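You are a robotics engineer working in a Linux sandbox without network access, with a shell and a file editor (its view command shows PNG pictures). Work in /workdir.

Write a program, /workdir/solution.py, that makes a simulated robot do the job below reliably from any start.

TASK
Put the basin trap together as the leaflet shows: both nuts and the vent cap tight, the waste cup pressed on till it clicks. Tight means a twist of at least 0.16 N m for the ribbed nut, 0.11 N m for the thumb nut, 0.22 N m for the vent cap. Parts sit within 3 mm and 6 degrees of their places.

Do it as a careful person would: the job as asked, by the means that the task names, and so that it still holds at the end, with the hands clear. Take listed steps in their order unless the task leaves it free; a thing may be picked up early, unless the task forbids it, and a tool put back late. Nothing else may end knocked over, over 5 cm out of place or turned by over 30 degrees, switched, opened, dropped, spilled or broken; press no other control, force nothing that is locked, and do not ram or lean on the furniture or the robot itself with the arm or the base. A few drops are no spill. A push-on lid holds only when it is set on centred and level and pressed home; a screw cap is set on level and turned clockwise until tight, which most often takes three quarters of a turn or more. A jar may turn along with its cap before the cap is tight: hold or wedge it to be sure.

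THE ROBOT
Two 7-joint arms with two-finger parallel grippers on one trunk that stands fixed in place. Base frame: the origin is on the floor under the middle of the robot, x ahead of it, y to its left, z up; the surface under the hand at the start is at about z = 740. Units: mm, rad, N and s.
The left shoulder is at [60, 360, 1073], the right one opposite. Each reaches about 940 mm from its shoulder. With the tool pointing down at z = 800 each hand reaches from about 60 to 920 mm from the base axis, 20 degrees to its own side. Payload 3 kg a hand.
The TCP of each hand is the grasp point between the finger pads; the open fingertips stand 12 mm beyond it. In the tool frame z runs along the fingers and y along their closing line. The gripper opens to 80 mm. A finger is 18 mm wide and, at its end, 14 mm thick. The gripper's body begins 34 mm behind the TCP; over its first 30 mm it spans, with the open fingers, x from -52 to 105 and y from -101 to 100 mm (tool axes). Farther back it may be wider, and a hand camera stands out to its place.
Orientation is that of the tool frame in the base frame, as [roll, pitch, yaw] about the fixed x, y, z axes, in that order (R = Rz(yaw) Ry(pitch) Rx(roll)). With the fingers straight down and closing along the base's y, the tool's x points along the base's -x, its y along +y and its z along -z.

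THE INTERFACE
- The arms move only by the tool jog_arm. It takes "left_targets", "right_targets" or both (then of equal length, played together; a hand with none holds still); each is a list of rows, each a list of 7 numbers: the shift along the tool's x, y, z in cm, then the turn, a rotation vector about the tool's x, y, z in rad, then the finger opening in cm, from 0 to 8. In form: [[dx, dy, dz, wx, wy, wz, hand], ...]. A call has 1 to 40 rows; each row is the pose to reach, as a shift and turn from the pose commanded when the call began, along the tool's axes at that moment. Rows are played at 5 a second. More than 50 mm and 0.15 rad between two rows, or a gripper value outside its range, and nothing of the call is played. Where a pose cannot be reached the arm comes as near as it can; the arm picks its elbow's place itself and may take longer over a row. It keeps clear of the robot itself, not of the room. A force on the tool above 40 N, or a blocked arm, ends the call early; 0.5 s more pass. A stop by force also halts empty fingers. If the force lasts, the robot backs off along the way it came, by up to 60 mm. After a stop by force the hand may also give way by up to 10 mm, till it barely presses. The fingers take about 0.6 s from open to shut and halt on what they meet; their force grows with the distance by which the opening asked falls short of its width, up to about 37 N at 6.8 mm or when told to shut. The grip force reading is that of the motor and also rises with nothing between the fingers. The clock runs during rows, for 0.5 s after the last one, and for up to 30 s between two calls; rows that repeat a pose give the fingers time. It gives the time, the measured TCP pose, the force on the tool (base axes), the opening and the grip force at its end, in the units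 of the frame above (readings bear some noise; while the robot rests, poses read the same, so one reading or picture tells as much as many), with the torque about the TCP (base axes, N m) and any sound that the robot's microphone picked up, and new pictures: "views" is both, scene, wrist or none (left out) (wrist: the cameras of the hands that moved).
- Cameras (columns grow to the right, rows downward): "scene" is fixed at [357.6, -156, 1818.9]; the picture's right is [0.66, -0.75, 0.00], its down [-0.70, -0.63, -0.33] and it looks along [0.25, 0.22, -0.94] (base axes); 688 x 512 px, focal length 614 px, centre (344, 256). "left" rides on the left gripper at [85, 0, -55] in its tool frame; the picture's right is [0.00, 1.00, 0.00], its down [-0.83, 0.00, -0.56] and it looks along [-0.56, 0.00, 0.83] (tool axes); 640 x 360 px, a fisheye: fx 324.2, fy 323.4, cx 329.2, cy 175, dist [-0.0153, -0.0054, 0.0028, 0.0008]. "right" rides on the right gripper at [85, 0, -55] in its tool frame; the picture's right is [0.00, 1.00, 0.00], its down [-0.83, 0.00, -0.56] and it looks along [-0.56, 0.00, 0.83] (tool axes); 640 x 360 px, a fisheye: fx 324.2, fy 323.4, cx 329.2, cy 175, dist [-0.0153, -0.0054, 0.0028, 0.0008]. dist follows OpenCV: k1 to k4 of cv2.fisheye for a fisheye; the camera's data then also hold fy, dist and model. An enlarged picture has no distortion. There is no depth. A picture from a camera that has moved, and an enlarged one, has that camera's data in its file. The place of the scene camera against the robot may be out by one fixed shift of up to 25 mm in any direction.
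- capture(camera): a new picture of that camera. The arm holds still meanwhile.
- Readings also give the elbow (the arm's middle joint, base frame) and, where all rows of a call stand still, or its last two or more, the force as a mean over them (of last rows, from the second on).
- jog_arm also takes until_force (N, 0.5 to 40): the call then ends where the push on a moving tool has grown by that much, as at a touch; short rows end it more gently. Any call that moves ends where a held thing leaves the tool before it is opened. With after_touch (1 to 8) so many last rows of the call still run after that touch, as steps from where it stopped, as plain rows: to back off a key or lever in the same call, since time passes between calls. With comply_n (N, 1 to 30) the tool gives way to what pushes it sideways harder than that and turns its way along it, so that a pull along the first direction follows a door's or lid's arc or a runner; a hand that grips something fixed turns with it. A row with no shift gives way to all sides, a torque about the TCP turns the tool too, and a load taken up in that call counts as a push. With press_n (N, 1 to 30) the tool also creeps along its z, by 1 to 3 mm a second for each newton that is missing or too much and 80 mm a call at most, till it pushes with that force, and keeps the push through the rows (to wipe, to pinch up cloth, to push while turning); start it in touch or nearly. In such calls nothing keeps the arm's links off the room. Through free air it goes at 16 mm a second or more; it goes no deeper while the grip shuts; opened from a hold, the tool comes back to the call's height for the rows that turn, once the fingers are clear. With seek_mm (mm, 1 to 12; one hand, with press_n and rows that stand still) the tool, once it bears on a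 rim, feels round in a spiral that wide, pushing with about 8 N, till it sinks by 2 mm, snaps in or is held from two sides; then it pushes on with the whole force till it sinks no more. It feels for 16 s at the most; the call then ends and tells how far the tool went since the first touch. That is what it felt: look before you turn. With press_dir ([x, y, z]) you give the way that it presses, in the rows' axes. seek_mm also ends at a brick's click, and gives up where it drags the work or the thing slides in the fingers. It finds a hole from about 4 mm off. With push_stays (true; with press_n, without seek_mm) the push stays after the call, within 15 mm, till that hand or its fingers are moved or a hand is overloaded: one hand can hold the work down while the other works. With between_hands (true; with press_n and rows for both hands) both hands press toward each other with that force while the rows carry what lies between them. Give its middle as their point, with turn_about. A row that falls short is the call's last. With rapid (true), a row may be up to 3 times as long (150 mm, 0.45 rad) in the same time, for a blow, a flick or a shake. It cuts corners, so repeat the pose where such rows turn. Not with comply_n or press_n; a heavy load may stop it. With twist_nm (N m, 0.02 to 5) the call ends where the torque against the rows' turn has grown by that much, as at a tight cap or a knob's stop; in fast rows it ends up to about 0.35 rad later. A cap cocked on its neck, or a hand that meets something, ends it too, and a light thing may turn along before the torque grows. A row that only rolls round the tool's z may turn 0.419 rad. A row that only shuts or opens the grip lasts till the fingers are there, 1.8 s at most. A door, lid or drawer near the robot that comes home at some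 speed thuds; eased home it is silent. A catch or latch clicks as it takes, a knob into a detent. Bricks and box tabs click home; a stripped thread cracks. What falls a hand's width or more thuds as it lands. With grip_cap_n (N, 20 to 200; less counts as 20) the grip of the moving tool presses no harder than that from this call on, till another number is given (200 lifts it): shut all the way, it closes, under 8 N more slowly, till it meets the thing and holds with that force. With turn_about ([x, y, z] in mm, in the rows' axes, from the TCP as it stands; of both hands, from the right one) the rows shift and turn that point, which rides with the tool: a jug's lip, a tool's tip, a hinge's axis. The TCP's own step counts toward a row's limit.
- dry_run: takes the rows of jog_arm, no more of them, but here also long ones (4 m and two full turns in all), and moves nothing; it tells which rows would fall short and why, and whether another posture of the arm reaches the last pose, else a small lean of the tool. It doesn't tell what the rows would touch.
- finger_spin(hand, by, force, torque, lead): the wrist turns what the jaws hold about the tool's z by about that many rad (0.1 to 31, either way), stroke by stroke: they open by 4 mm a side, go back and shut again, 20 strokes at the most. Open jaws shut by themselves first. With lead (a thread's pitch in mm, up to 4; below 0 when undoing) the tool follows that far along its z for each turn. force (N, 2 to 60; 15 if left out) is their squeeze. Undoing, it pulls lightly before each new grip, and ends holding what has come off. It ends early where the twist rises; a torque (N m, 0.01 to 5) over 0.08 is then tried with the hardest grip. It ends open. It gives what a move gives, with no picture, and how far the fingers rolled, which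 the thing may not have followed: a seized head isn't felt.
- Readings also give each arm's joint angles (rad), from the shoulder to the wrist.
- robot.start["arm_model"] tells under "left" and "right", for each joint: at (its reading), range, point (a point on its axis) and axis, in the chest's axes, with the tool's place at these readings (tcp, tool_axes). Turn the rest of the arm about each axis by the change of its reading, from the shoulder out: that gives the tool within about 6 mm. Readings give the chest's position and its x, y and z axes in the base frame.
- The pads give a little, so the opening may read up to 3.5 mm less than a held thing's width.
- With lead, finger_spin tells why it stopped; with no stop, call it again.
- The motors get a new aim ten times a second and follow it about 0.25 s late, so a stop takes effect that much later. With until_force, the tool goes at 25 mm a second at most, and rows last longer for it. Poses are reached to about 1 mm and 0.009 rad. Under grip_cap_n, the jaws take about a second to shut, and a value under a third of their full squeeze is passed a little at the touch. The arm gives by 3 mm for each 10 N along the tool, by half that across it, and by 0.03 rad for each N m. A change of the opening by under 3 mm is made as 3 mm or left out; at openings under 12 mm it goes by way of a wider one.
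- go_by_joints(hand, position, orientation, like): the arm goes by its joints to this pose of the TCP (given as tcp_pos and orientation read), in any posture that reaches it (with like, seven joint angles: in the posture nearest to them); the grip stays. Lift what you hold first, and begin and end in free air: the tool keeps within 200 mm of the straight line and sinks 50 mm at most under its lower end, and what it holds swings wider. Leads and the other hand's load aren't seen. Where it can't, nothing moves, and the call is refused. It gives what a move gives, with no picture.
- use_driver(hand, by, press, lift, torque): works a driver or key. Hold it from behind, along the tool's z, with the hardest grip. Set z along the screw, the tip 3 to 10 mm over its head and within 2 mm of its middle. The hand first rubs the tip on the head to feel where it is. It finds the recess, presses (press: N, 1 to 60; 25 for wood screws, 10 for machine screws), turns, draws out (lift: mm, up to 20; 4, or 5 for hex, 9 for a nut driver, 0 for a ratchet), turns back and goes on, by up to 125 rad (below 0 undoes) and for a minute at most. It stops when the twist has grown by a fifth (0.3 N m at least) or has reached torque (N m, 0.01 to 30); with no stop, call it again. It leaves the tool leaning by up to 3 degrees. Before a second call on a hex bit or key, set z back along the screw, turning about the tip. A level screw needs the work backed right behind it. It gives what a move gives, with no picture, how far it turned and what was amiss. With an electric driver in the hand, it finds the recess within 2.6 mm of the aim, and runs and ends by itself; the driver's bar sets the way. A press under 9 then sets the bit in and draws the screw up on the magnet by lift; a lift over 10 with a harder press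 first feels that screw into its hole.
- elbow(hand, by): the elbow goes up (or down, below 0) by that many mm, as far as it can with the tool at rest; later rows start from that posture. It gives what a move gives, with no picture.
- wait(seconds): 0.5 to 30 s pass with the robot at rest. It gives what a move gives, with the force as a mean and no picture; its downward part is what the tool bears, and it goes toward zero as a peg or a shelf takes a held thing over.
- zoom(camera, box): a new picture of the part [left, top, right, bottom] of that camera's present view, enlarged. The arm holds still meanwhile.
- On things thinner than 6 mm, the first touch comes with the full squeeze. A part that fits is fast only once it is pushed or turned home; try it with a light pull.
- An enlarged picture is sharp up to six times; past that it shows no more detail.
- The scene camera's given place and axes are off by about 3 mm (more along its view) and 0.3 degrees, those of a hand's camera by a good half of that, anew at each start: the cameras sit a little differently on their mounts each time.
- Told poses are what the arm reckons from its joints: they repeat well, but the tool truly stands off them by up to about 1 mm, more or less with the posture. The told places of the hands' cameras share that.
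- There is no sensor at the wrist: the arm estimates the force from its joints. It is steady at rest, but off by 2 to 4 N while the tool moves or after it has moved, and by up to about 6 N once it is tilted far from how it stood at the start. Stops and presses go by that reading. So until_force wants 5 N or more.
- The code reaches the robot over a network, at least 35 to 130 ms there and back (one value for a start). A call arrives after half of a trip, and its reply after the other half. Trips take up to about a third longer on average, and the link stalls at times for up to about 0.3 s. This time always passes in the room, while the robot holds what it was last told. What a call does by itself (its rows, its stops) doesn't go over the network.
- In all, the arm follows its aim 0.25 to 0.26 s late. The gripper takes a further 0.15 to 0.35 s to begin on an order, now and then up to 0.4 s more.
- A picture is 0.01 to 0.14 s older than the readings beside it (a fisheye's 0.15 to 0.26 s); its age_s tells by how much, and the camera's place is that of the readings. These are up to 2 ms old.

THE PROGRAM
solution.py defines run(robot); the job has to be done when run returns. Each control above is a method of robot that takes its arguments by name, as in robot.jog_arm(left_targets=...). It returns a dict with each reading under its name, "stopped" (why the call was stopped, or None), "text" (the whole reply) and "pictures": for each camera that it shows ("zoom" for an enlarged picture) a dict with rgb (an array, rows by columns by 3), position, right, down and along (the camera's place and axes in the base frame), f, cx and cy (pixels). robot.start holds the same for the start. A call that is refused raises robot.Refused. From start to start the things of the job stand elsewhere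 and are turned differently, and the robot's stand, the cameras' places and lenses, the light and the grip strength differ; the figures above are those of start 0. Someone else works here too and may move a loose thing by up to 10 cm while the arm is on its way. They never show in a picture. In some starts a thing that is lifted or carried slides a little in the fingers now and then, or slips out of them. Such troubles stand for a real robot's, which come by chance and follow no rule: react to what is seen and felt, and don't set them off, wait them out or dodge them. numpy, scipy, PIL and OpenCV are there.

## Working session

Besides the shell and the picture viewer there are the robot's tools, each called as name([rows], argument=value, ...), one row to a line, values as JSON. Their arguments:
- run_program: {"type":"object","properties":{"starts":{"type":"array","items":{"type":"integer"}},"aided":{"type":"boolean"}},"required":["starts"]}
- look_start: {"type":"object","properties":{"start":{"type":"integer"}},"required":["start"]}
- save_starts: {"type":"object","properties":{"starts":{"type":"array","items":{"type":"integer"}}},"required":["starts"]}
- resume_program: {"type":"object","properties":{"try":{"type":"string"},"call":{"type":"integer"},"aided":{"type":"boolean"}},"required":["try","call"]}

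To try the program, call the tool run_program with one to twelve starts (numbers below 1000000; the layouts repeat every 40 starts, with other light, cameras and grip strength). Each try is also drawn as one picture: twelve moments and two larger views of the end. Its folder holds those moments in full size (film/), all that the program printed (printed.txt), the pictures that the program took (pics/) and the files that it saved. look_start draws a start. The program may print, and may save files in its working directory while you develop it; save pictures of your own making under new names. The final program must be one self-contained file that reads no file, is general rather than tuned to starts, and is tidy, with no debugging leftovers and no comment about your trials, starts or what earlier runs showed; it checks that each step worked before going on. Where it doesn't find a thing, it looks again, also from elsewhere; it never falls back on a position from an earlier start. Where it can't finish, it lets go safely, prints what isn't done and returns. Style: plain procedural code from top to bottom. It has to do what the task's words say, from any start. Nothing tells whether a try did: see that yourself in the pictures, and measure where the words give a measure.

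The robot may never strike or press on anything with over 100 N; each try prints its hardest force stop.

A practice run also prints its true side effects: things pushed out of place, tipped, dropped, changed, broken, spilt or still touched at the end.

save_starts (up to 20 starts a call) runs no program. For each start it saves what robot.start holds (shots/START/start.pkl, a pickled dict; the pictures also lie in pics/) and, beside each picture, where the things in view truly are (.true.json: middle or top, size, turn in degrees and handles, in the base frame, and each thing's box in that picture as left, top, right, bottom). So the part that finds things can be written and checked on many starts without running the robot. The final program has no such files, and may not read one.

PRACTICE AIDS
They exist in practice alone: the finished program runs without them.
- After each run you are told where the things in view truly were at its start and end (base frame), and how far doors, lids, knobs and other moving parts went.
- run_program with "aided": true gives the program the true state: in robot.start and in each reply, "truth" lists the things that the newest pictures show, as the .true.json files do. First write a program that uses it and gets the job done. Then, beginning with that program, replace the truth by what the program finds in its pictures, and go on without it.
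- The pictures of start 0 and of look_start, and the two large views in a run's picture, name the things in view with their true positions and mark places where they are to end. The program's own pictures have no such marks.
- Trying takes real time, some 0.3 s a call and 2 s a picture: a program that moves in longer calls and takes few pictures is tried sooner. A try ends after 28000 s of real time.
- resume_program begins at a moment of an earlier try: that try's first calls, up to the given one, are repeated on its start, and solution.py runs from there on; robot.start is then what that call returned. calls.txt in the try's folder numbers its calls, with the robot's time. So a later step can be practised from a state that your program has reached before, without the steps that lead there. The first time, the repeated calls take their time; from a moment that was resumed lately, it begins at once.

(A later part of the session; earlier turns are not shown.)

```bash
cd /workdir; cat src/30_motion* src/40_survey*
```

```text
# ---------------------------------------------------------------- moving and looking

ARMS = {hand: {'bias': np.zeros(3), 'lens_shift': np.zeros(3), 'opening': 80.0, 'holds': None} for hand in ('left', 'right')}
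FIXTURES = {}  # trap, board and leaflet: (middle of the foot, yaw)
PARTS = {}  # the necks, and each part that has been seen and isn't held: (foot, axis)
LAST_SEEN = {}  # each part whose place is in doubt: where to look for it first
MOUNTED = []
PUSHED = []
CLICKS = []


class Trouble(Exception):
    """A step did not go as it should."""


def note(reply):
    """Keeps the readings of a reply."""
    for hand, arm in ARMS.items():
        if hand + '_tcp_pos' in reply:
            at = reply[hand + '_tcp_pos'] + arm['bias']
            if np.linalg.norm(at - arm.get('at', 0)) > 0.3:
                arm['aim'] = at
            arm['at'] = at
            arm['axes'] = Rotation.from_euler('xyz', reply[hand + '_orientation']).as_matrix()
            arm['width'] = reply[hand + '_width']
            arm['force'] = np.array(reply[hand + '_ft_force'], float)
            arm['joints'] = np.array(reply[hand + '_joint angles'], float)
    if 'snap' in str(reply.get('heard')) or 'click' in str(reply.get('heard')):
        CLICKS.append(reply['heard'])
    return reply


def read_start(robot):
    note(robot.start)
    for hand, arm in ARMS.items():
        lens = {key: value for key, value in robot.start['pictures'][hand].items() if key != 'rgb'}
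        for key in ('right', 'down', 'along'):
            lens[key] = lens[key] @ arm['axes']
        lens['position'] = (lens['position'] - arm['at']) @ arm['axes']
        model = {key: np.array(value, float) for key, value in robot.start['arm_model'][hand].items()}
        for key in ('point', 'axis', 'tcp', 'tool_axes'):
            model[key] = model[key] @ robot.start['chest axes']
        for key in ('point', 'tcp'):
            model[key] += robot.start['chest position']
        arm.update(model=model, shoulder=model['point'][0], lens=lens)


def tool_axes(yaw, lean=0.0):
    """Fingers down. At yaw 0 the camera is on the robot's side; a lean above 0 swings the fingertips away from it."""
    return turn(UP * yaw) @ np.diag([-1.0, 1.0, -1.0]) @ turn([0, -lean, 0])


def bearing(hand, at):
    """The direction in which points lie from the hand's shoulder."""
    offset = at - ARMS[hand]['shoulder']
    return np.arctan2(offset[..., 1], offset[..., 0])


def easy_yaw(hand, at):
    """The yaw of a tool over this point that has the wrist in the middle of its range."""
    model = ARMS[hand]['model']
    return bearing(hand, at) - model['axis'][6] @ model['tool_axes'][2] * model['range'][6].mean()


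def heading(hand, at, axes):
    """The tool's yaw, counted so that it runs on without a jump over the whole range of the wrist."""
    middle = easy_yaw(hand, at)
    return middle + (np.arctan2(-axes[..., 0, 1], axes[..., 1, 1]) - middle + np.pi) % (2 * np.pi) - np.pi


def poses_between(hand, start, end, step):
    """Tool poses along a straight line, so many mm apart at most. The wrist turns the way that is open to it."""
    yaw = heading(hand, *end) - heading(hand, *start)
    tip = Rotation.from_matrix(start[1].T @ turn(-UP * yaw) @ end[1]).as_rotvec()
    count = int(max(np.linalg.norm(end[0] - start[0]) / step, (abs(yaw) + np.linalg.norm(tip)) / 0.14)) + 1
    return [(start[0] + (end[0] - start[0]) * s, turn(UP * yaw * s) @ start[1] @ turn(tip * s))
            for s in np.arange(1, count + 1) / count]


def follow(robot, hand, poses, **options):
    """Takes the tool through these poses, one a row. Gives the reason if it was stopped on the way.

    Rows count from the pose last commanded (the aim), round which the measured one scatters."""
    arm = ARMS[hand]
    while poses:
        turned = np.cumsum([np.linalg.norm(a[1] - b[1]) for a, b in zip([(0, arm['axes'])] + poses, poses)])
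        count = min(np.searchsorted(turned, 4.0), 40)
        batch, poses = poses[:count], poses[count:]
        rows = [[*map(float, (at - arm['aim']) @ arm['axes'] / 10),
                 *map(float, Rotation.from_matrix(arm['axes'].T @ axes).as_rotvec()), arm['opening'] / 10] for at, axes in batch]
        reply = note(robot.jog_arm(**{hand + '_targets': rows}, **{key: value for key, value in options.items() if value}))
        if arm['holds'] and ('left the tool' in (reply['stopped'] or '') or arm['width'] < 0.4 * arm['holds']['width']):
            raise lost(hand)
        miss = arm['at'] - batch[-1][0]
        if reply['stopped'] or ('out of reach' in reply['text'] and np.linalg.norm(miss) > 4):
            return reply['stopped'] or 'out of reach'
        if np.linalg.norm(miss) < 2.5:
            arm['aim'] = batch[-1][0] + 0.35 * miss


def lost(hand):
    """Notes that a part has slipped out of a hand, and gives the trouble to raise."""
    arm = ARMS[hand]
    name, arm['holds'] = arm['holds']['name'], None
    LAST_SEEN[name] = arm['at']
    return Trouble(f'the {TITLE[name]} slipped out of the fingers')


def move(robot, hand, at=None, axes=None, opening=None, step=30.0, rest=0, **options):
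    """Moves the tool in a straight line by so many mm a row, then rests for some rows. Gives the reason of a stop."""
    arm = ARMS[hand]
    goal = arm['at'] if at is None else at, arm['axes'] if axes is None else axes
    if opening is not None:
        arm['opening'] = float(np.clip(opening, 0, 80))
    return follow(robot, hand, poses_between(hand, (arm['at'], arm['axes']), goal, step) + [goal] * rest, **options)


def load_pose(hand):
    """The foot and the axis of the part that a hand holds."""
    arm = ARMS[hand]
    return arm['at'] + arm['axes'] @ arm['holds']['foot'], arm['axes'] @ arm['holds']['axis']


def hand_camera(hand):
    """The data of a hand's camera where it is now."""
    arm = ARMS[hand]
    camera = dict(arm['lens'], position=arm['at'] + arm['axes'] @ (arm['lens']['position'] + arm['lens_shift']))
    for key in ('right', 'down', 'along'):
        camera[key] = arm['axes'] @ camera[key]
    return camera


def box_corners(x, y, z):
    return np.array([(a, b, c) for a in x for b in y for c in z], float)


def finger_mask(picture, at, axes, width):
    """What a hand's own fingers cover in its picture."""
    mask, gap = np.zeros(picture['rgb'].shape[:2], np.uint8), width / 2
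    pad = box_corners((-10.5, 10.5), (gap - 1.5, gap + 16), (-12, 12.5))
    shank = np.vstack([box_corners((-11, 11), (gap + 5, gap + 17), [-10]), box_corners((-12, 12), (gap + 14, gap + 29), [-36])])
    for side in (-1, 1):
        for corners in (pad, shank):
            paint_hull(mask, picture, at + (corners * [1, side, 1]) @ axes.T)
    return mask


def close_up(robot, hand, points, margin):
    """An enlarged picture of these points with so many mm round them; what the fingers cover is marked as hidden."""
    arm, camera = ARMS[hand], hand_camera(hand)
    pixels = project(camera, points)
    border = margin * camera['f'] / np.linalg.norm(points.mean(0) - camera['position'])
    low, high = np.maximum(pixels.min(0) - border, 0), np.minimum(pixels.max(0) + border, [640, 360])
    if (high - low).min() < 12:
        raise Trouble('the place is out of view')
    picture = dict(robot.zoom(camera=hand, box=[int(v) for v in (*low, *high)])['pictures']['zoom'])
    picture['position'] = picture['position'] + arm['axes'] @ arm['lens_shift'] + arm['bias']
    picture['hidden'] = finger_mask(picture, arm['at'], arm['axes'], arm['width'])
    return picture


def stack_under(name, foot):
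    """The neck and the mounted parts that share this part's place, each with the height of its foot over this one's."""
    return [(other, PARTS[other][0][2] - foot[2]) for other in ('inlet', 'vent', *MOUNTED)
            if other != name and np.linalg.norm((PARTS[other][0] - foot)[:2]) < 10]


def measure(robot, hand, name, foot, axis=UP, sideways=3.0, above=-12, **search):
    """The fit of a part or a neck to an enlarged picture."""
    holds = ARMS[hand]['holds']
    picture = close_up(robot, hand, hull_points(name, foot, axis, above), sideways + 3)
    if holds and holds['name'] != name:
        paint_hull(picture['hidden'], picture, hull_points(holds['name'], *load_pose(hand)))
    return fit_part(picture, name, foot, axis, sideways, above=above, stack=stack_under(name, foot), **search)


# ---------------------------------------------------------------- finding things in wide pictures

# log(green / red), log(green / blue) and log(green), each less that of the table top: middles, then spreads.
COLOURS = {
    'table': ((0, 0, -0.1), (0.09, 0.08, 0.45)),
    'white': ((-0.25, -0.18, 0.3), (0.06, 0.07, 0.45)),
    'dark': ((-0.31, -0.08, -1.15), (0.11, 0.14, 0.42)),
    'wood': ((-0.47, 0.19, 0), (0.1, 0.13, 0.45)),
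    'blue': ((-0.1, -0.58, -0.35), (0.16, 0.17, 0.4)),
    'red': ((-1.05, 0.08, -0.5), (0.22, 0.16, 0.4)),
    'green': ((0.3, 0.42, 0.0), (0.16, 0.15, 0.45)),
    'yellow': ((-0.43, 1.15, 0.1), (0.17, 0.36, 0.5)),
}
LOOKS = {'pipe': ('white', 'dark', 'blue'), 'washer': ('blue',), 'nut': ('white', 'dark'), 'ring': ('red',),
         'seat': ('green',), 'float': ('yellow',), 'cap': ('white', 'dark'), 'cup': ('white', 'dark', 'yellow'),
         'gasket': ('dark',), 'strainer': ('white', 'dark'), 'thumb': ('yellow',), 'cover': ('white', 'dark')}

# The things that stay on the table are told by patches seen from above: colour, height, x and y ranges, weight.
# Their x points away from the robot and their y to its left.
PATCHES = {
    'trap': [('wood', 12, (-50, 50), (-110, 110), 2), ('wood', 12, (-62, 62), (-122, 122), -1),
             ('white', 100, (-18, 18), (-125, 62), 2), ('white', 100, (-30, 30), (-137, 74), -1)],
    'board': [('wood', 11, (-30, 30), (-145, 145), 2), ('wood', 11, (-40, 40), (-155, 155), -1),
              ('table', 11, (-30, 30), (-145, 145), -2), ('table', 11, (-40, 40), (-155, 155), 1)],
    'leaflet': [('table', 0, (-116, -96), (-210, 210), 1), ('table', 0, (-96, -76), (-210, 210), -1),
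                ('white', 0, (-96, -76), (-210, 210), 0.5),
                ('table', 40, (-86, -46), (-230, 230), 1), ('table', 40, (-86, -46), (-210, 210), -1.5)],
}
# Their solid blocks: x, y and z ranges.
BLOCKS = {
    'trap': [((-50, 50), (-110, 110), (0, 12)), ((-33, 33), (-51, 51), (0, 59)), ((-20, 20), (25, 66), (0, 122)),
             ((-22, 22), (-132, -45), (76, 128)), ((-20, 20), (-66, -25), (0, 145))],
    'board': [((-30, 30), (-145, 145), (0, 17))],
    'leaflet': [((-96 + 0.5 * z, 97), (-210, 210), (z, z + 5)) for z in range(0, 265, 5)],
}
CELL = 3.0
GRID = np.stack(np.meshgrid(np.arange(240, 1200, CELL), np.arange(-760, 860, CELL), indexing='ij'), -1)
BARE = np.zeros(GRID.shape[:2], bool)  # where the table top has been seen


def placed(name, points):
    """Points of a fixture's own frame in the base frame."""
    middle, yaw = FIXTURES[name]
    return middle + np.asarray(points, float) @ turn(UP * yaw).T


def ground(point):
    """The height of what a part would lie on at this place."""
    for name in ('trap', 'board'):
        middle, yaw = FIXTURES[name]
        x, y, z = BLOCKS[name][0]
        if (np.abs((point - middle) @ turn(UP * yaw))[:2] < [x[1], y[1]]).all():
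            return TABLE + z[1]
    return TABLE


def tint_of(rgb):
    light = np.log(cv2.GaussianBlur(rgb.astype(np.float32), (0, 0), 0.6) + 10)
    return np.dstack([light[..., 1] - light[..., 0], light[..., 1] - light[..., 2], light[..., 1]])


def table_tint(rgb):
    """The tint that the green table top has in a wide picture."""
    tint = tint_of(rgb)
    greenish = (tint[..., 0] > 0.12) & (tint[..., 1] > 0.03)
    return np.median(tint[greenish] if greenish.any() else tint.reshape(-1, 3), 0)


def colour_maps(rgb, table):
    """For each colour, how likely each pixel is to be of it."""
    tint = tint_of(rgb) - table
    near = {colour: (1 + (((tint - np.float32(middle)) / np.float32(spread)) ** 2).sum(2) / 6) ** -5
            for colour, (middle, spread) in COLOURS.items()}
    total = sum(near.values()) + 1e-5
    return {colour: m / total for colour, m in near.items()}


def colour_share(picture, table, name, fit):
    """How much of what a close picture should show of a part has the part's colour."""
    frame = swing(UP, fit.axis)
    points = SKIN[name].reshape(-1, 3)[::3]
    points = points[in_sight(points, (picture['position'] - fit.foot) @ frame, [(name, 0), *stack_under(name, fit.foot)])]
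    small = cv2.resize(picture['rgb'], None, fx=0.25, fy=0.25, interpolation=cv2.INTER_AREA)
    colours = colour_maps(small, table)
    u, v = np.clip(project(picture, fit.foot + points @ frame.T) / 4, 0, np.array(small.shape[1::-1]) - 1).astype(int).T
    shown = picture['hidden'][4 * v, 4 * u] == 0
    return sum(colours[colour][v, u] for colour in LOOKS[name]) @ shown / (shown.sum() + 1)


def as_view(picture, hand_at, hand_axes, width):
    """A hand's wide picture with its colour maps; what the hand itself covers is marked as hidden."""
    view = dict(picture, colours=colour_maps(picture['rgb'], table_tint(picture['rgb'])))
    view['hidden'] = cv2.dilate(finger_mask(view, hand_at, hand_axes, width), np.ones((9, 9), np.uint8))
    view['hidden'][-36:] = 1
    view['hidden'][:, :16] = 1
    view['hidden'][:, -16:] = 1
    return view


def from_above(views, colours, z):
    """How much of these colours the views show, on the whole, at each cell of the level z."""
    points = np.dstack([GRID, np.full(GRID.shape[:2], z)])
    total, count = 0, 0.05
    for view in views:
        levels = view.setdefault('levels', {})
        if z not in levels:
            pixels = project(view, points).astype(np.float32)
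            steep = unit(view['position'] - points)[..., 2].astype(np.float32)
            levels[z] = pixels, steep ** 4 * cv2.remap(1 - view['hidden'], pixels, None, cv2.INTER_NEAREST)
        pixels, weight = levels[z]
        total = total + weight * cv2.remap(sum(view['colours'][c] for c in colours), pixels, None, cv2.INTER_LINEAR)
        count = count + weight
    return total / count


def find_fixture(views, name, allowed):
    """The foot's middle, the yaw and the fit (0 to 1) of the place among the allowed cells that suits a fixture best."""
    patches = PATCHES[name]
    maps = {(colour, z): from_above(views, [colour], TABLE + z) for colour, z, *_ in patches}
    reach = np.arange(-84, 85) * CELL
    x, y = np.meshgrid(reach, reach, indexing='ij')
    best = -1, None, None
    for yaw in np.radians(np.arange(-40, 41, 2)):
        u, v = x * np.cos(yaw) + y * np.sin(yaw), y * np.cos(yaw) - x * np.sin(yaw)
        kernels = {key: np.zeros(x.shape, np.float32) for key in maps}
        for colour, z, (u0, u1), (v0, v1), weight in patches:
            inside = np.minimum(np.minimum(u - u0, u1 - u), np.minimum(v - v0, v1 - v))
            kernels[colour, z] += weight * np.clip(inside / CELL + 0.5, 0, 1)
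        score = sum(cv2.filter2D(maps[key], -1, kernels[key], borderType=cv2.BORDER_CONSTANT) for key in maps)
        score = np.where(allowed, score / sum(np.maximum(k, 0).sum() for k in kernels.values()), -1)
        if score.max() > best[0]:
            best = float(score.max()), np.r_[GRID.reshape(-1, 2)[score.argmax()], TABLE], yaw
    return best[1], best[2], best[0]


def hide_fixtures(view):
    """Marks what the trap's body, the parts on it and the leaflet cover in a view as hidden."""
    for name in MOUNTED:
        paint_hull(view['hidden'], view, hull_points(name, *PARTS[name]))
    for name, blocks in (('trap', BLOCKS['trap'][1:]), ('leaflet', BLOCKS['leaflet'])):
        for x, y, z in blocks:
            cuts = np.linspace(*y, 7)
            for piece in zip(cuts, cuts[1:]):
                paint_hull(view['hidden'], view, placed(name, box_corners(x, piece, z)))
    view['levels'] = {}


def outline_fit(views, name, foot, axis):
    """Shifts a part over the table to where its outline best bounds its colour in all views. Gives the foot and the fit."""
    rings = foot + SKIN[name] @ swing(UP, axis).T
    middle = middle_of(name, foot, axis)
    shifts = np.array([(x, y, 0) for x in range(-14, 15) for y in range(-14, 15)], float)
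    total, count = np.zeros(len(shifts)), 0.15
    for view in views:
        pixels = project(view, rings)
        low, high = pixels.min((0, 1)).astype(int) - 4, pixels.max((0, 1)).astype(int) + 6
        if (low < -20).any() or (high > [660, 380]).any():
            continue
        shape = np.zeros((high - low)[::-1], np.uint8)
        cv2.polylines(shape, np.round((pixels - low) * 16).astype(np.int32), True, 1, shift=4)
        shape = cv2.morphologyEx(shape, cv2.MORPH_CLOSE, np.ones((2, 2), np.uint8), anchor=(0, 0))
        inner = (shape - 0.2 * cv2.erode(shape, np.ones((7, 7), np.uint8))).astype(np.float32)
        outer = (cv2.dilate(shape, np.ones((7, 7), np.uint8)) - shape).astype(np.float32)
        size, centre = tuple(int(n) for n in high - low + 60), tuple(float(c) for c in (low + high - 1) / 2)
        seen = cv2.getRectSubPix(1 - view['hidden'].astype(np.float32), size, centre)
        seen[:max(0, 30 - low[1])] = 0
        colour = seen * cv2.getRectSubPix(sum(view['colours'][c] for c in LOOKS[name]), size, centre)
        sums = [cv2.matchTemplate(m, band / band.sum(), cv2.TM_CCORR) for band in (inner, outer) for m in (colour, seen)]
        u, v = np.clip(project(view, middle + shifts) - project(view, middle) + 30.5, 0, 60).astype(int).T
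        inside, inside_seen, outside, outside_seen = (s[v, u] for s in sums)
        weight = (inside_seen * outside_seen) * unit(view['position'] - middle)[2] ** 2
        total += weight * (inside / (inside_seen + 0.01) - outside / (outside_seen + 0.01))
        count = count + weight
    best = np.argmax(total / count)
    return foot + shifts[best], float((total / count)[best])


def likely_places(views, name):
    """Places on the table where a spot of the part's colour and size stands out."""
    r = np.hypot(*np.mgrid[-16:17, -16:17]) * CELL
    spot = (r <= RADIUS[name]) & (r >= (BORE[name] if name in RINGS else 0))
    halo = (r <= RADIUS[name] + 15) & ~spot
    spots = cv2.filter2D(from_above(views, LOOKS[name], TABLE + 18), -1, spot / spot.sum() - halo / halo.sum())
    on_table = cv2.GaussianBlur(from_above(views, ('table', 'wood'), TABLE), (0, 0), 35 / CELL) > 0.25
    peaks = np.flatnonzero((spots == cv2.dilate(spots, np.ones((11, 11), np.uint8))) & (spots > 0.08) & on_table)
    places = [GRID.reshape(-1, 2)[k] for k in peaks[np.argsort(-spots.ravel()[peaks])][:14]]
    return [np.r_[place, ground(np.r_[place, 0])] for place in places]


def find_parts(views, names):
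    """Shares the spots in the views out among these parts. Gives foot, axis and fit of each part that gets one."""
    places, found = [], {}
    for row, name in enumerate(names):
        for place in likely_places(views, name):
            foot, fit = outline_fit(views, name, place, UP)
            column = next((k for k, other in enumerate(places) if np.linalg.norm((other - foot)[:2]) < 19), len(places))
            if name in PARTS and fit > 0.3 and np.linalg.norm(PARTS[name][0] - foot) < 12:
                fit += 0.15
            if fit > 0.3 and fit > found.get((row, column), (0, 0, 0))[2]:
                found[row, column] = foot, UP, fit
                places += [foot] * (column == len(places))
    fits = np.zeros((len(names), len(places)))
    for key, (foot, axis, fit) in found.items():
        fits[key] = fit
    return {names[key[0]]: found[key] for key in zip(*linear_sum_assignment(-fits ** 2)) if key in found}


def likely_poses(views, name):
    """For each spot of the views that may be this part, standing or fallen, its poses there; the likeliest come first."""
    axes = [leaning(tilt, towards) for tilt in set(RESTS[name][:45 if name in RINGS else None])
            for towards in (np.radians(np.arange(0, 360, 30)) if np.sin(tilt) > 0.1 else [0])]
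    others = [middle_of(other, *PARTS[other]) for other in STEPS if other in PARTS and other not in LAST_SEEN]
    spots = []
    for place in likely_places(views, name):
        if all(np.linalg.norm((place - other)[:2]) > 19 for other in others):
            poses = []
            for axis in axes:
                foot, fit = outline_fit(views, name, laid(name, place, axis), axis)
                foot, fit = outline_fit(views, name, foot, axis) if fit > 0.2 else (foot, fit)
                if all(np.linalg.norm((middle_of(name, foot, axis) - other)[:2]) > 19 for other in others):
                    poses.append((foot, axis, fit))
            spots.append(sorted(poses, key=lambda pose: -pose[2]))
    return sorted((poses for poses in spots if poses and poses[0][2] > 0.25), key=lambda poses: -poses[0][2])
```

```bash
cd /workdir; cat src/50_reach* src/60_look* src/65_search*
```

```text
# ---------------------------------------------------------------- reach and clearance

def chain(hand, joints):
    """For rows of joint angles: the points and the directions of the joints' axes, and the tool's place and axes."""
    model = ARMS[hand]['model']
    spin, shift = np.tile(np.eye(3), (len(joints), 1, 1)), np.zeros((len(joints), 3))
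    points, directions = [], []
    for k in range(7):
        points.append(spin @ model['point'][k] + shift)
        directions.append(spin @ model['axis'][k])
        spin = turn(directions[k] * (joints[:, k] - model['at'][k])[:, None]) @ spin
        shift = points[k] - spin @ model['point'][k]
    return np.stack(points, 1), np.stack(directions, 1), spin @ model['tcp'] + shift, spin @ model['tool_axes'].T


def solve_joints(hand, ats, axes, joints):
    """Joint angles for tool poses, sought from the given ones, and how far each set stays from the joints' ends."""
    low, high = ARMS[hand]['model']['range'].T
    for damping in np.geomspace(100, 3, 30):
        points, directions, at, frames = chain(hand, joints)
        miss = np.c_[ats - at, 300 * Rotation.from_matrix(axes @ frames.transpose(0, 2, 1)).as_rotvec()]
        rates = np.concatenate([np.cross(directions, at[:, None] - points), 300 * directions], 2)
        step = rates @ np.linalg.solve(rates.transpose(0, 2, 1) @ rates + damping ** 2 * np.eye(6), miss[..., None])
        joints = np.clip(joints + np.clip(step[..., 0], -0.4, 0.4), low, high)
    leeway = np.minimum(joints - low, high - joints).min(1)
    return joints, np.where(np.linalg.norm(miss, axis=1) < 0.5, leeway, -1)


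def box_skin(x, y, z, step):
    """Points on the faces of a box."""
    sides = [np.linspace(a, b, int(np.ceil((b - a) / step)) + 1) for a, b in (x, y, z)]
    grid = np.stack(np.meshgrid(*sides), -1).reshape(-1, 3)
    return grid[((grid == grid.min(0)) | (grid == grid.max(0))).any(1)]


# The gripper's body, its camera and the last two links in the tool frame, and the lower half of a ball.
HAND = np.vstack([*[box_skin((-x, x), (-101, 101), (z, z), 11) for x, z in zip(np.linspace(21, 30, 6), np.linspace(-33, -100, 6))],
                  box_skin((-52, -26), (-17, 17), (-90, -49), 12), box_skin((26, 76), (-14, 14), (-95, -60), 14),
                  [88, 0, -57] + box_skin((-13, 13), (-13, 13), (-13, 13), 9) @ turn([0, 0.59, 0]),
                  box_skin((-33, 33), (44, 92), (-157, -106), 16), box_skin((-12, 12), (-101, -44), (-150, -106), 16),
                  *[circle(45 if z > -160 else 49, z, 24) for z in range(-106, -300, -24)]])
BALL = np.vstack([circle(np.sin(a), -np.cos(a), int(3 + 22 * np.sin(a))) for a in np.arange(0.1, 1.6, 0.28)])
# The forearm as balls: how far back from the wrist, how far toward the robot's middle, and the radius.
FOREARM = np.array([(0, -5, 58), (0, 40, 56), (0, 80, 56), (50, 85, 46), (95, 80, 40), (140, 70, 40), (190, 50, 46),
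                    (240, 20, 58), (290, 0, 62), (340, 0, 64), (390, 0, 70)])


def tool_points(opening, holds=None):
    """Points all over the hand, its fingers and what they hold, in the tool frame."""
    gap = opening / 2
    finger = np.vstack([box_skin((-9, 9), (gap, gap + 15), (-12, 12), 5), box_skin((-11, 11), (gap + 5, gap + 28), (-34, -22), 8)])
    load = [hull_points(holds['name'], holds['foot'], holds['axis'])] if holds else []
    return np.vstack([HAND, finger, finger * [1, -1, 1], *load])


def arm_points(hand, joints, tool):
    """Points all over the tool and under the forearm, for rows of joint angles."""
    points, directions, at, axes = chain(hand, joints)
    sign = np.sign(ARMS[hand]['shoulder'][1])
    middles = points[:, 4:5] + sign * FOREARM[:, :2] @ (directions[:, 4:6] * [[1], [-1]])
    balls = middles[:, :, None] + FOREARM[:, 2, None, None] * BALL
    return np.concatenate([at[:, None] + tool @ axes.transpose(0, 2, 1), balls.reshape(len(joints), -1, 3)], 1)


def within_reach(hand, ats, axes):
    """Places of the tool, drawn in where the arm would be fully stretched, and how many mm it is short of that."""
    model = ARMS[hand]['model']
    shoulder, elbow, wrist = model['point'][[0, 3, 5]]
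    offset, pointing = model['tool_axes'] @ (model['tcp'] - wrist), axes[..., 2]
    line = ats - offset[2] * pointing - shoulder
    line -= np.hypot(*offset[:2]) * unit(line - pointing * (line * pointing).sum(-1, keepdims=True))
    spare = np.linalg.norm(elbow - shoulder) + np.linalg.norm(wrist - elbow) - np.linalg.norm(line, axis=-1)
    return ats + unit(line * [1, 1, 0]) * 1.1 * np.minimum(spare - 3, 0)[..., None], spare


def elbow_up(hand, ats, axes):
    """The arm's usual posture for tool poses, and how far it stays from the joints' ends."""
    model = ARMS[hand]['model']
    roll = model['axis'][6] @ model['tool_axes'][2]
    seeds = np.tile([0, 0.5, 0, 1.7, 0, 0.94, 0], (len(ats), 1))
    seeds[:, 0] = bearing(hand, ats) * model['axis'][0][2]
    seeds[:, 6] = (bearing(hand, ats) - heading(hand, ats, axes)) * roll
    return solve_joints(hand, within_reach(hand, ats, axes)[0], axes, seeds)


def cells_of(points):
    """The rows and columns of the grid that lie under these points."""
    cells = np.clip(np.round((points[..., :2] - GRID[0, 0]) / CELL), 0, np.array(GRID.shape[:2]) - 1).astype(np.int32)
    return cells[..., 0], cells[..., 1]


def heights(parts, skip=()):
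    """The height of the fixtures and of these parts at each cell."""
    solids = [placed(name, box_corners(*block)) for name in FIXTURES if name not in skip for block in BLOCKS[name]]
    for name, (foot, axis) in parts.items():
        rims = hull_points(name, foot, axis).reshape(-1, 20, 3)
        solids += [] if name in skip else list(np.concatenate([rims, np.roll(rims, 1, 0)], 1))
    field = np.full(GRID.shape[:2], TABLE, np.float32)
    for points in sorted(solids, key=lambda solid: solid[:, 2].max()):
        cv2.fillConvexPoly(field, cv2.convexHull(np.stack(cells_of(points)[::-1], 1)), float(points[:, 2].max()))
    return field


def widened(field, margin):
    size = 2 * round(margin / CELL) + 1
    return cv2.dilate(field, cv2.getStructuringElement(cv2.MORPH_ELLIPSE, (size, size)))


def room(points, field, floor):
    """How many mm, up to 21, each set of points keeps from all that stands out of the floor; -1 if it meets something."""
    cells, kept = cells_of(points), np.full(len(points), -1.0)
    for margin in (0, 3, 6, 9, 15, 21):
        tops = widened(field, margin)[cells]
        kept[(points[..., 2] >= np.where(tops > floor + 0.5, tops + min(margin, 9), floor)).all(1)] = margin
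    return kept


def ease(hand, ats, axes, tool, field, floor, least_spare=4.0):
    """How well the arm stands at each of these tool poses; below 0 it can't, or it comes too near something."""
    (joints, leeway), spare = elbow_up(hand, ats, axes), within_reach(hand, ats, axes)[1]
    kept = room(arm_points(hand, joints, tool), field, floor)
    twist = np.abs(heading(hand, ats, axes) - easy_yaw(hand, ats))
    merit = 10 + np.sqrt(np.clip(kept, 0, 15)) * 2 + np.sqrt(np.clip(spare, 0, 64)) - 0.4 * twist ** 2
    return np.where((kept >= 3) & (spare > least_spare) & (leeway > 0.03) & (twist < 2.55), merit, -1)


Pose = namedtuple('Pose', 'hand at axes ease')


def easiest(poses):
    """The easiest of these poses; None if the arm can take none of them."""
    return max((pose for pose in poses if pose.ease >= 0), key=lambda pose: pose.ease, default=None)


def poses_over(hand, at, tool, field, floor, least_spare, aside=0.0):
    """The choices of holding the tool straight down at a place, or so far from it along the tool's y, all round."""
    frames = np.array([tool_axes(easy_yaw(hand, at) + yaw) for yaw in np.linspace(-2.2, 2.2, 23)])
    ats = at + aside * frames[..., 1]
    return [Pose(hand, *choice) for choice in zip(ats, frames, ease(hand, ats, frames, tool, field, floor, least_spare))]


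def resting_pose(hand):
    shoulder = ARMS[hand]['shoulder']
    return shoulder + [290, 70 * np.sign(shoulder[1]), 50], tool_axes(0)


def go_by_joints(robot, hand, at, axes, joints):
    """Takes a hand to a pose in the posture nearest to these joint angles, if the robot finds a way. Tells whether it did."""
    position, orientation = at - ARMS[hand]['bias'], Rotation.from_matrix(axes).as_euler('xyz')
    try:
        note(robot.go_by_joints(hand=hand, position=position.tolist(), orientation=orientation.tolist(), like=joints.tolist()))
    except robot.Refused:
        return False
    return True


def raise_elbow(robot, hand):
    """The elbow drifts sideways as the wrist turns. This brings it back up, where it is clear of the room."""
    shoulder, elbow, wrist = chain(hand, ARMS[hand]['joints'][None])[0][0, [0, 3, 5]]
    if angle_between(unit(np.cross(wrist - shoulder, elbow - shoulder)), unit(np.cross(wrist - shoulder, UP))) > 0.3:
        note(robot.elbow(hand=hand, by=200))


def park(robot, hand):
    """Takes a hand up and to its own side, with the arm in its usual posture."""
    at, axes = resting_pose(hand)
    joints = elbow_up(hand, at[None], axes[None])[0][0]
    if np.linalg.norm(ARMS[hand]['at'] - at) > 70:
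        pass_over(robot, hand, at, axes)
        if np.abs(ARMS[hand]['joints'] - joints).max() > 0.25:
            go_by_joints(robot, hand, at, axes, joints)


def travel(robot, hand, at, axes, opening=None):
    """Takes a hand to a pose, with the other one out of the way."""
    for other in ARMS:
        if other != hand and 'steadies' not in ARMS[other]:
            park(robot, other)
    pass_over(robot, hand, at, axes, opening)


def pass_over(robot, hand, at, axes, opening=None):
    """Takes a hand to a pose, or as near as it reaches, along a path that rises over whatever stands between."""
    arm = ARMS[hand]
    poses = [(arm['at'], arm['axes'])] + poses_between(hand, (arm['at'], arm['axes']), (at, axes), 25)
    ats, frames = (np.array(column) for column in zip(*poses))
    tool = np.vstack([tool_points(width, arm['holds']) for width in {arm['width'], opening or arm['width']}])
    points = arm_points(hand, elbow_up(hand, ats, frames)[0], tool)
    levels = ats[:, 2] + np.maximum(widened(heights(PARTS), 27)[cells_of(points)] + 15 - points[..., 2], 0).max(1)
    index = np.arange(len(levels))
    levels = (levels - 18 * np.maximum(np.abs(index[:, None] - index) - 1, 0)).max(1)
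    ats[:, 2] = np.minimum(np.maximum.accumulate(levels), np.maximum.accumulate(levels[::-1])[::-1])
    path = list(zip(within_reach(hand, ats, frames)[0], frames))
    at = within_reach(hand, at, axes)[0]
    stopped = ats[0, 2] > arm['at'][2] + 2 and move(robot, hand, *path[0])
    arm['opening'] = arm['opening'] if opening is None else opening
    path = [(arm['at'], arm['axes']), *path[1:]]
    rows = [pose for start, end in zip(path, path[1:]) for pose in poses_between(hand, start, end, 45)] + path[-1:]
    stopped = stopped or follow(robot, hand, rows + poses_between(hand, path[-1], (at, axes), 15) + [(at, axes)] * 3)
    if stopped:
        raise Trouble(f'the {hand} hand did not get through: {stopped}')
    raise_elbow(robot, hand)


# ---------------------------------------------------------------- looking over the table

def look_at(robot, spots):
    """Wide views of these spots of the table, each by the hand on its side."""
    views = []
    for x, y in sorted(spots, key=lambda spot: (spot[1] < 0, spot)):
        hand = 'right' if y < 0 else 'left'
        arm = ARMS[hand]
        offset = np.array([max(x - 50, 340), np.clip(y, -560, 600)]) - arm['shoulder'][:2]
        at = np.r_[arm['shoulder'][:2] + offset * min(1, 700 / np.linalg.norm(offset)), 1100]
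        travel(robot, hand, at, tool_axes(0, np.arctan2(x - at[0] + 60, 450) - 0.59), 80)
        picture = robot.capture(camera=hand)['pictures'][hand]
        arm.setdefault('table tint', table_tint(picture['rgb']))
        picture = dict(picture, position=picture['position'] + arm['axes'] @ arm['lens_shift'] + arm['bias'])
        views.append(as_view(picture, arm['at'], arm['axes'], arm['width']))
    return views


def table_spots(rows, columns):
    """Spots of the table, given from the trap."""
    middle = FIXTURES['trap'][0]
    return [(middle[0] + x, middle[1] + y) for x in rows for y in columns]


def note_parts(views):
    """Brings the places of the loose parts up to date with what these views show. Those that have moved are in doubt."""
    for view in views:
        hide_fixtures(view)
    shown = from_above(views, COLOURS, TABLE) > 0.85
    names = [name for name in STEPS if name not in MOUNTED and (name not in PARTS or shown[cells_of(PARTS[name][0])])]
    found = find_parts(views, names)
    for name in names:
        if name in PARTS and (name not in found or np.linalg.norm(found[name][0] - PARTS[name][0]) > 12):
            LAST_SEEN[name] = (found.get(name) or PARTS[name])[0]
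        if name in found and (name in LAST_SEEN or name not in PARTS):
            PARTS[name] = found[name][:2]


def survey(robot):
    """Finds the trap, the board, the leaflet and the parts."""
    views = []
    for spots in ([(x, y) for x in (550, 770) for y in (-170, 170)], [(x, y) for x in (430, 660, 900) for y in (-330, 0, 330)]):
        views += look_at(robot, spots)
        middle, yaw, fit = find_fixture(views, 'trap', True)
        if fit > 0.35:
            break
    else:
        raise Trouble('the trap is not to be seen')
    FIXTURES['trap'] = middle, yaw
    distance = np.linalg.norm(GRID - middle[:2], axis=-1)
    for rows, columns in (((-90, 130), (-400, 450)), ((-170, 40, 250), (-300, 0, 300, 560))):
        views += look_at(robot, table_spots(rows, columns))
        FIXTURES['trap'] = find_fixture(views, 'trap', distance < 40)[:2]
        FIXTURES['board'] = find_fixture(views, 'board', distance > 150)[:2]
        FIXTURES['leaflet'] = find_fixture(views, 'leaflet', (GRID[..., 0] > middle[0] + 120) & (distance < 550))[:2]
        note_parts(views)
        LAST_SEEN.clear()
        if all(name in PARTS for name in STEPS):
            break
    BARE[:] = from_above(views, ['table'], TABLE) > 0.6
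    for name in STEPS:
        if name not in PARTS:
            LAST_SEEN[name] = middle
    PARTS['inlet'], PARTS['vent'] = ((rim, UP) for rim in placed('trap', [(0, 45, 125), (0, -45, 145)]))


def calibrate(robot, hand):
    """Finds how a hand's camera sits on its mount, by looking at one thing from three sides."""
    arm = ARMS[hand]
    for name in sorted(PARTS, key=lambda name: (name in STEPS, np.linalg.norm(PARTS[name][0] - arm['shoulder']))):
        foot = PARTS[name][0]
        at = foot + UP * (HEIGHT[name] + 55)
        frames = np.array([tool_axes(easy_yaw(hand, at) + yaw) for yaw in (1.7, 0, -1.7)])
        if name in RINGS or ease(hand, np.tile(at, (3, 1)), frames, tool_points(80), heights(PARTS), TABLE).min() < 0:
            continue
        sights = []
        for axes in frames:
            travel(robot, hand, at, axes, 80)
            sights.append((arm['axes'], measure(robot, hand, name, foot, sideways=9, depth=7, above=-10)))
        rows = np.vstack([np.c_[np.eye(2), -axes[:2, :2]] for axes, fit in sights])
        seen = np.array([fit.foot for axes, fit in sights])
        answer = np.linalg.lstsq(rows, seen[:, :2].ravel(), rcond=None)[0]
        if min(fit.share for axes, fit in sights) > 0.7 and np.abs(rows @ answer - seen[:, :2].ravel()).max() < 0.7:
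            arm['lens_shift'] = np.r_[answer[2:], seen[:, 2].mean() - foot[2]]
            return
    raise Trouble(f'the {hand} camera could not be set right')


def viewpoints(name, foot, axis=UP):
    """The easiest pose of each hand over a place from which it sees a part there, the easier one first."""
    at, field = middle_of(name, foot, axis), heights(PARTS)
    at[2] = max(hull_points(name, foot, axis)[:, 2].max() + 45, widened(field, 30)[cells_of(at)] - 15)
    poses = [easiest(poses_over(hand, at, tool_points(80), field, TABLE, -20)) for hand in ARMS]
    return {pose.hand: pose for pose in sorted(filter(None, poses), key=lambda pose: -pose.ease)}


def measure_necks(robot):
    """Measures the necks with each hand that gets over them, and makes the hands agree on where they are."""
    measured = []
    for hand, arm in ARMS.items():
        for neck in sorted(('inlet', 'vent'), key=lambda neck: neck not in measured):
            pose = viewpoints(neck, PARTS[neck][0]).get(hand)
            if not pose or (neck in measured and arm['bias'].any()):
                continue
            travel(robot, hand, pose.at, pose.axes, 80)
            fit = measure(robot, hand, neck, PARTS[neck][0], sideways=9, depth=2)
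            if fit.share < 0.7:
                raise Trouble(f'the {TITLE[neck]} is not where it seemed to be')
            off = (fit.foot - PARTS[neck][0]) * [1, 1, 0]
            if neck in measured:
                arm.update(bias=-off, at=arm['at'] - off, aim=arm['aim'] - off)
            else:
                PARTS[neck] = PARTS[neck][0] + off, UP
                measured.append(neck)
    if len(measured) < 2:
        raise Trouble('the trap is out of reach')
    middle, across = (PARTS['inlet'][0] + PARTS['vent'][0]) / 2, PARTS['inlet'][0] - PARTS['vent'][0]
    FIXTURES['trap'] = np.r_[middle[:2], TABLE], np.arctan2(-across[0], across[1])


# ---------------------------------------------------------------- looking for a part that has gone astray

def forget(name):
    """Notes that a part isn't where it was thought to be, and gives the trouble to raise."""
    foot, axis = PARTS.pop(name)
    LAST_SEEN[name] = middle_of(name, foot, axis)
    return Trouble(f'the {TITLE[name]} is not where it should be')


def examine(robot, hand, name, guesses):
    """The fit that a close picture bears out best, starting from these guesses at a part's foot and axis; None if none."""
    picture = close_up(robot, hand, np.vstack([hull_points(name, *guess) for guess in guesses]), 12)
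    fits = [fit_part(picture, name, foot, axis, 8, 5, tilt, -99, stack_under(name, foot))
            for foot, axis in guesses for tilt in ((0, 0.3) if level(axis) else (0.3,))]
    for fit in sorted(fits, key=lambda fit: -fit.support):
        if fit.share > 0.72 and colour_share(picture, ARMS[hand]['table tint'], name, fit) > 0.35:
            return fit


def found(name, fit):
    foot, axis = fit.foot, fit.axis
    if name in EITHER_WAY_UP and axis[2] < 0:
        foot, axis = foot + axis * HEIGHT[name], -axis
    PARTS[name] = foot, axis
    LAST_SEEN.pop(name)


def find_on_neck(robot, name):
    """Looks for a part on its neck, from where it belongs up to where it may have caught."""
    step = STEPS[name]
    rim = PARTS[step.neck][0]
    guesses = [(rim + UP * z, UP) for z in np.arange(step.home, max(step.set_on, step.home) + 12, 8)]
    if name in RINGS:
        for towards in np.radians(np.arange(0, 360, 45)):
            axis = leaning(0.45, towards)
            guesses.append((rim + UP * (step.set_on - 5) + 2 * axis * [1, 1, 0], axis))
    for pose in viewpoints(name, rim + UP * step.set_on).values():
        travel(robot, pose.hand, pose.at, pose.axes, 80)
        fit = examine(robot, pose.hand, name, guesses)
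        if fit:
            return fit


def find_on_table(robot, name, spots):
    """Looks for a part, standing or fallen, in wide views of these spots, and then closely where it seems to be."""
    views = look_at(robot, spots)
    note_parts(views)
    PARTS.pop(name, None)
    for poses in likely_poses(views, name)[:3]:
        guesses = [(foot, axis) for k, (foot, axis, fit) in enumerate(poses) if k < 3 or level(axis)]
        guesses += [(foot + axis * HEIGHT[name], -axis) for foot, axis in guesses if not level(axis)]
        for pose in list(viewpoints(name, *guesses[0]).values())[:1]:
            travel(robot, pose.hand, pose.at, pose.axes, 80)
            fit = examine(robot, pose.hand, name, guesses)
            if fit:
                middle = middle_of(name, fit.foot, fit.axis)
                rests = laid(name, np.r_[middle[:2], ground(middle)], fit.axis)
                return fit._replace(foot=rests) if abs(rests[2] - fit.foot[2]) < 3 else fit


def search(robot, name):
    """Looks for a part where it was last seen, then all over the table."""
    x, y = place = LAST_SEEN[name][:2]
    PARTS.pop(name, None)
    at_neck = np.linalg.norm(place - PARTS[STEPS[name].neck][0][:2]) < 60 and all(n in MOUNTED for n in steps_before(name))
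    fit = (at_neck and find_on_neck(robot, name)
           or find_on_table(robot, name, [(x - 70, y - 70), (x - 70, y + 70), (x + 110, y)])
           or find_on_table(robot, name, table_spots((-120, 110), (-450, -150, 150, 450))))
    if not fit:
        raise Trouble(f'the {TITLE[name]} is not to be seen')
    found(name, fit)
```

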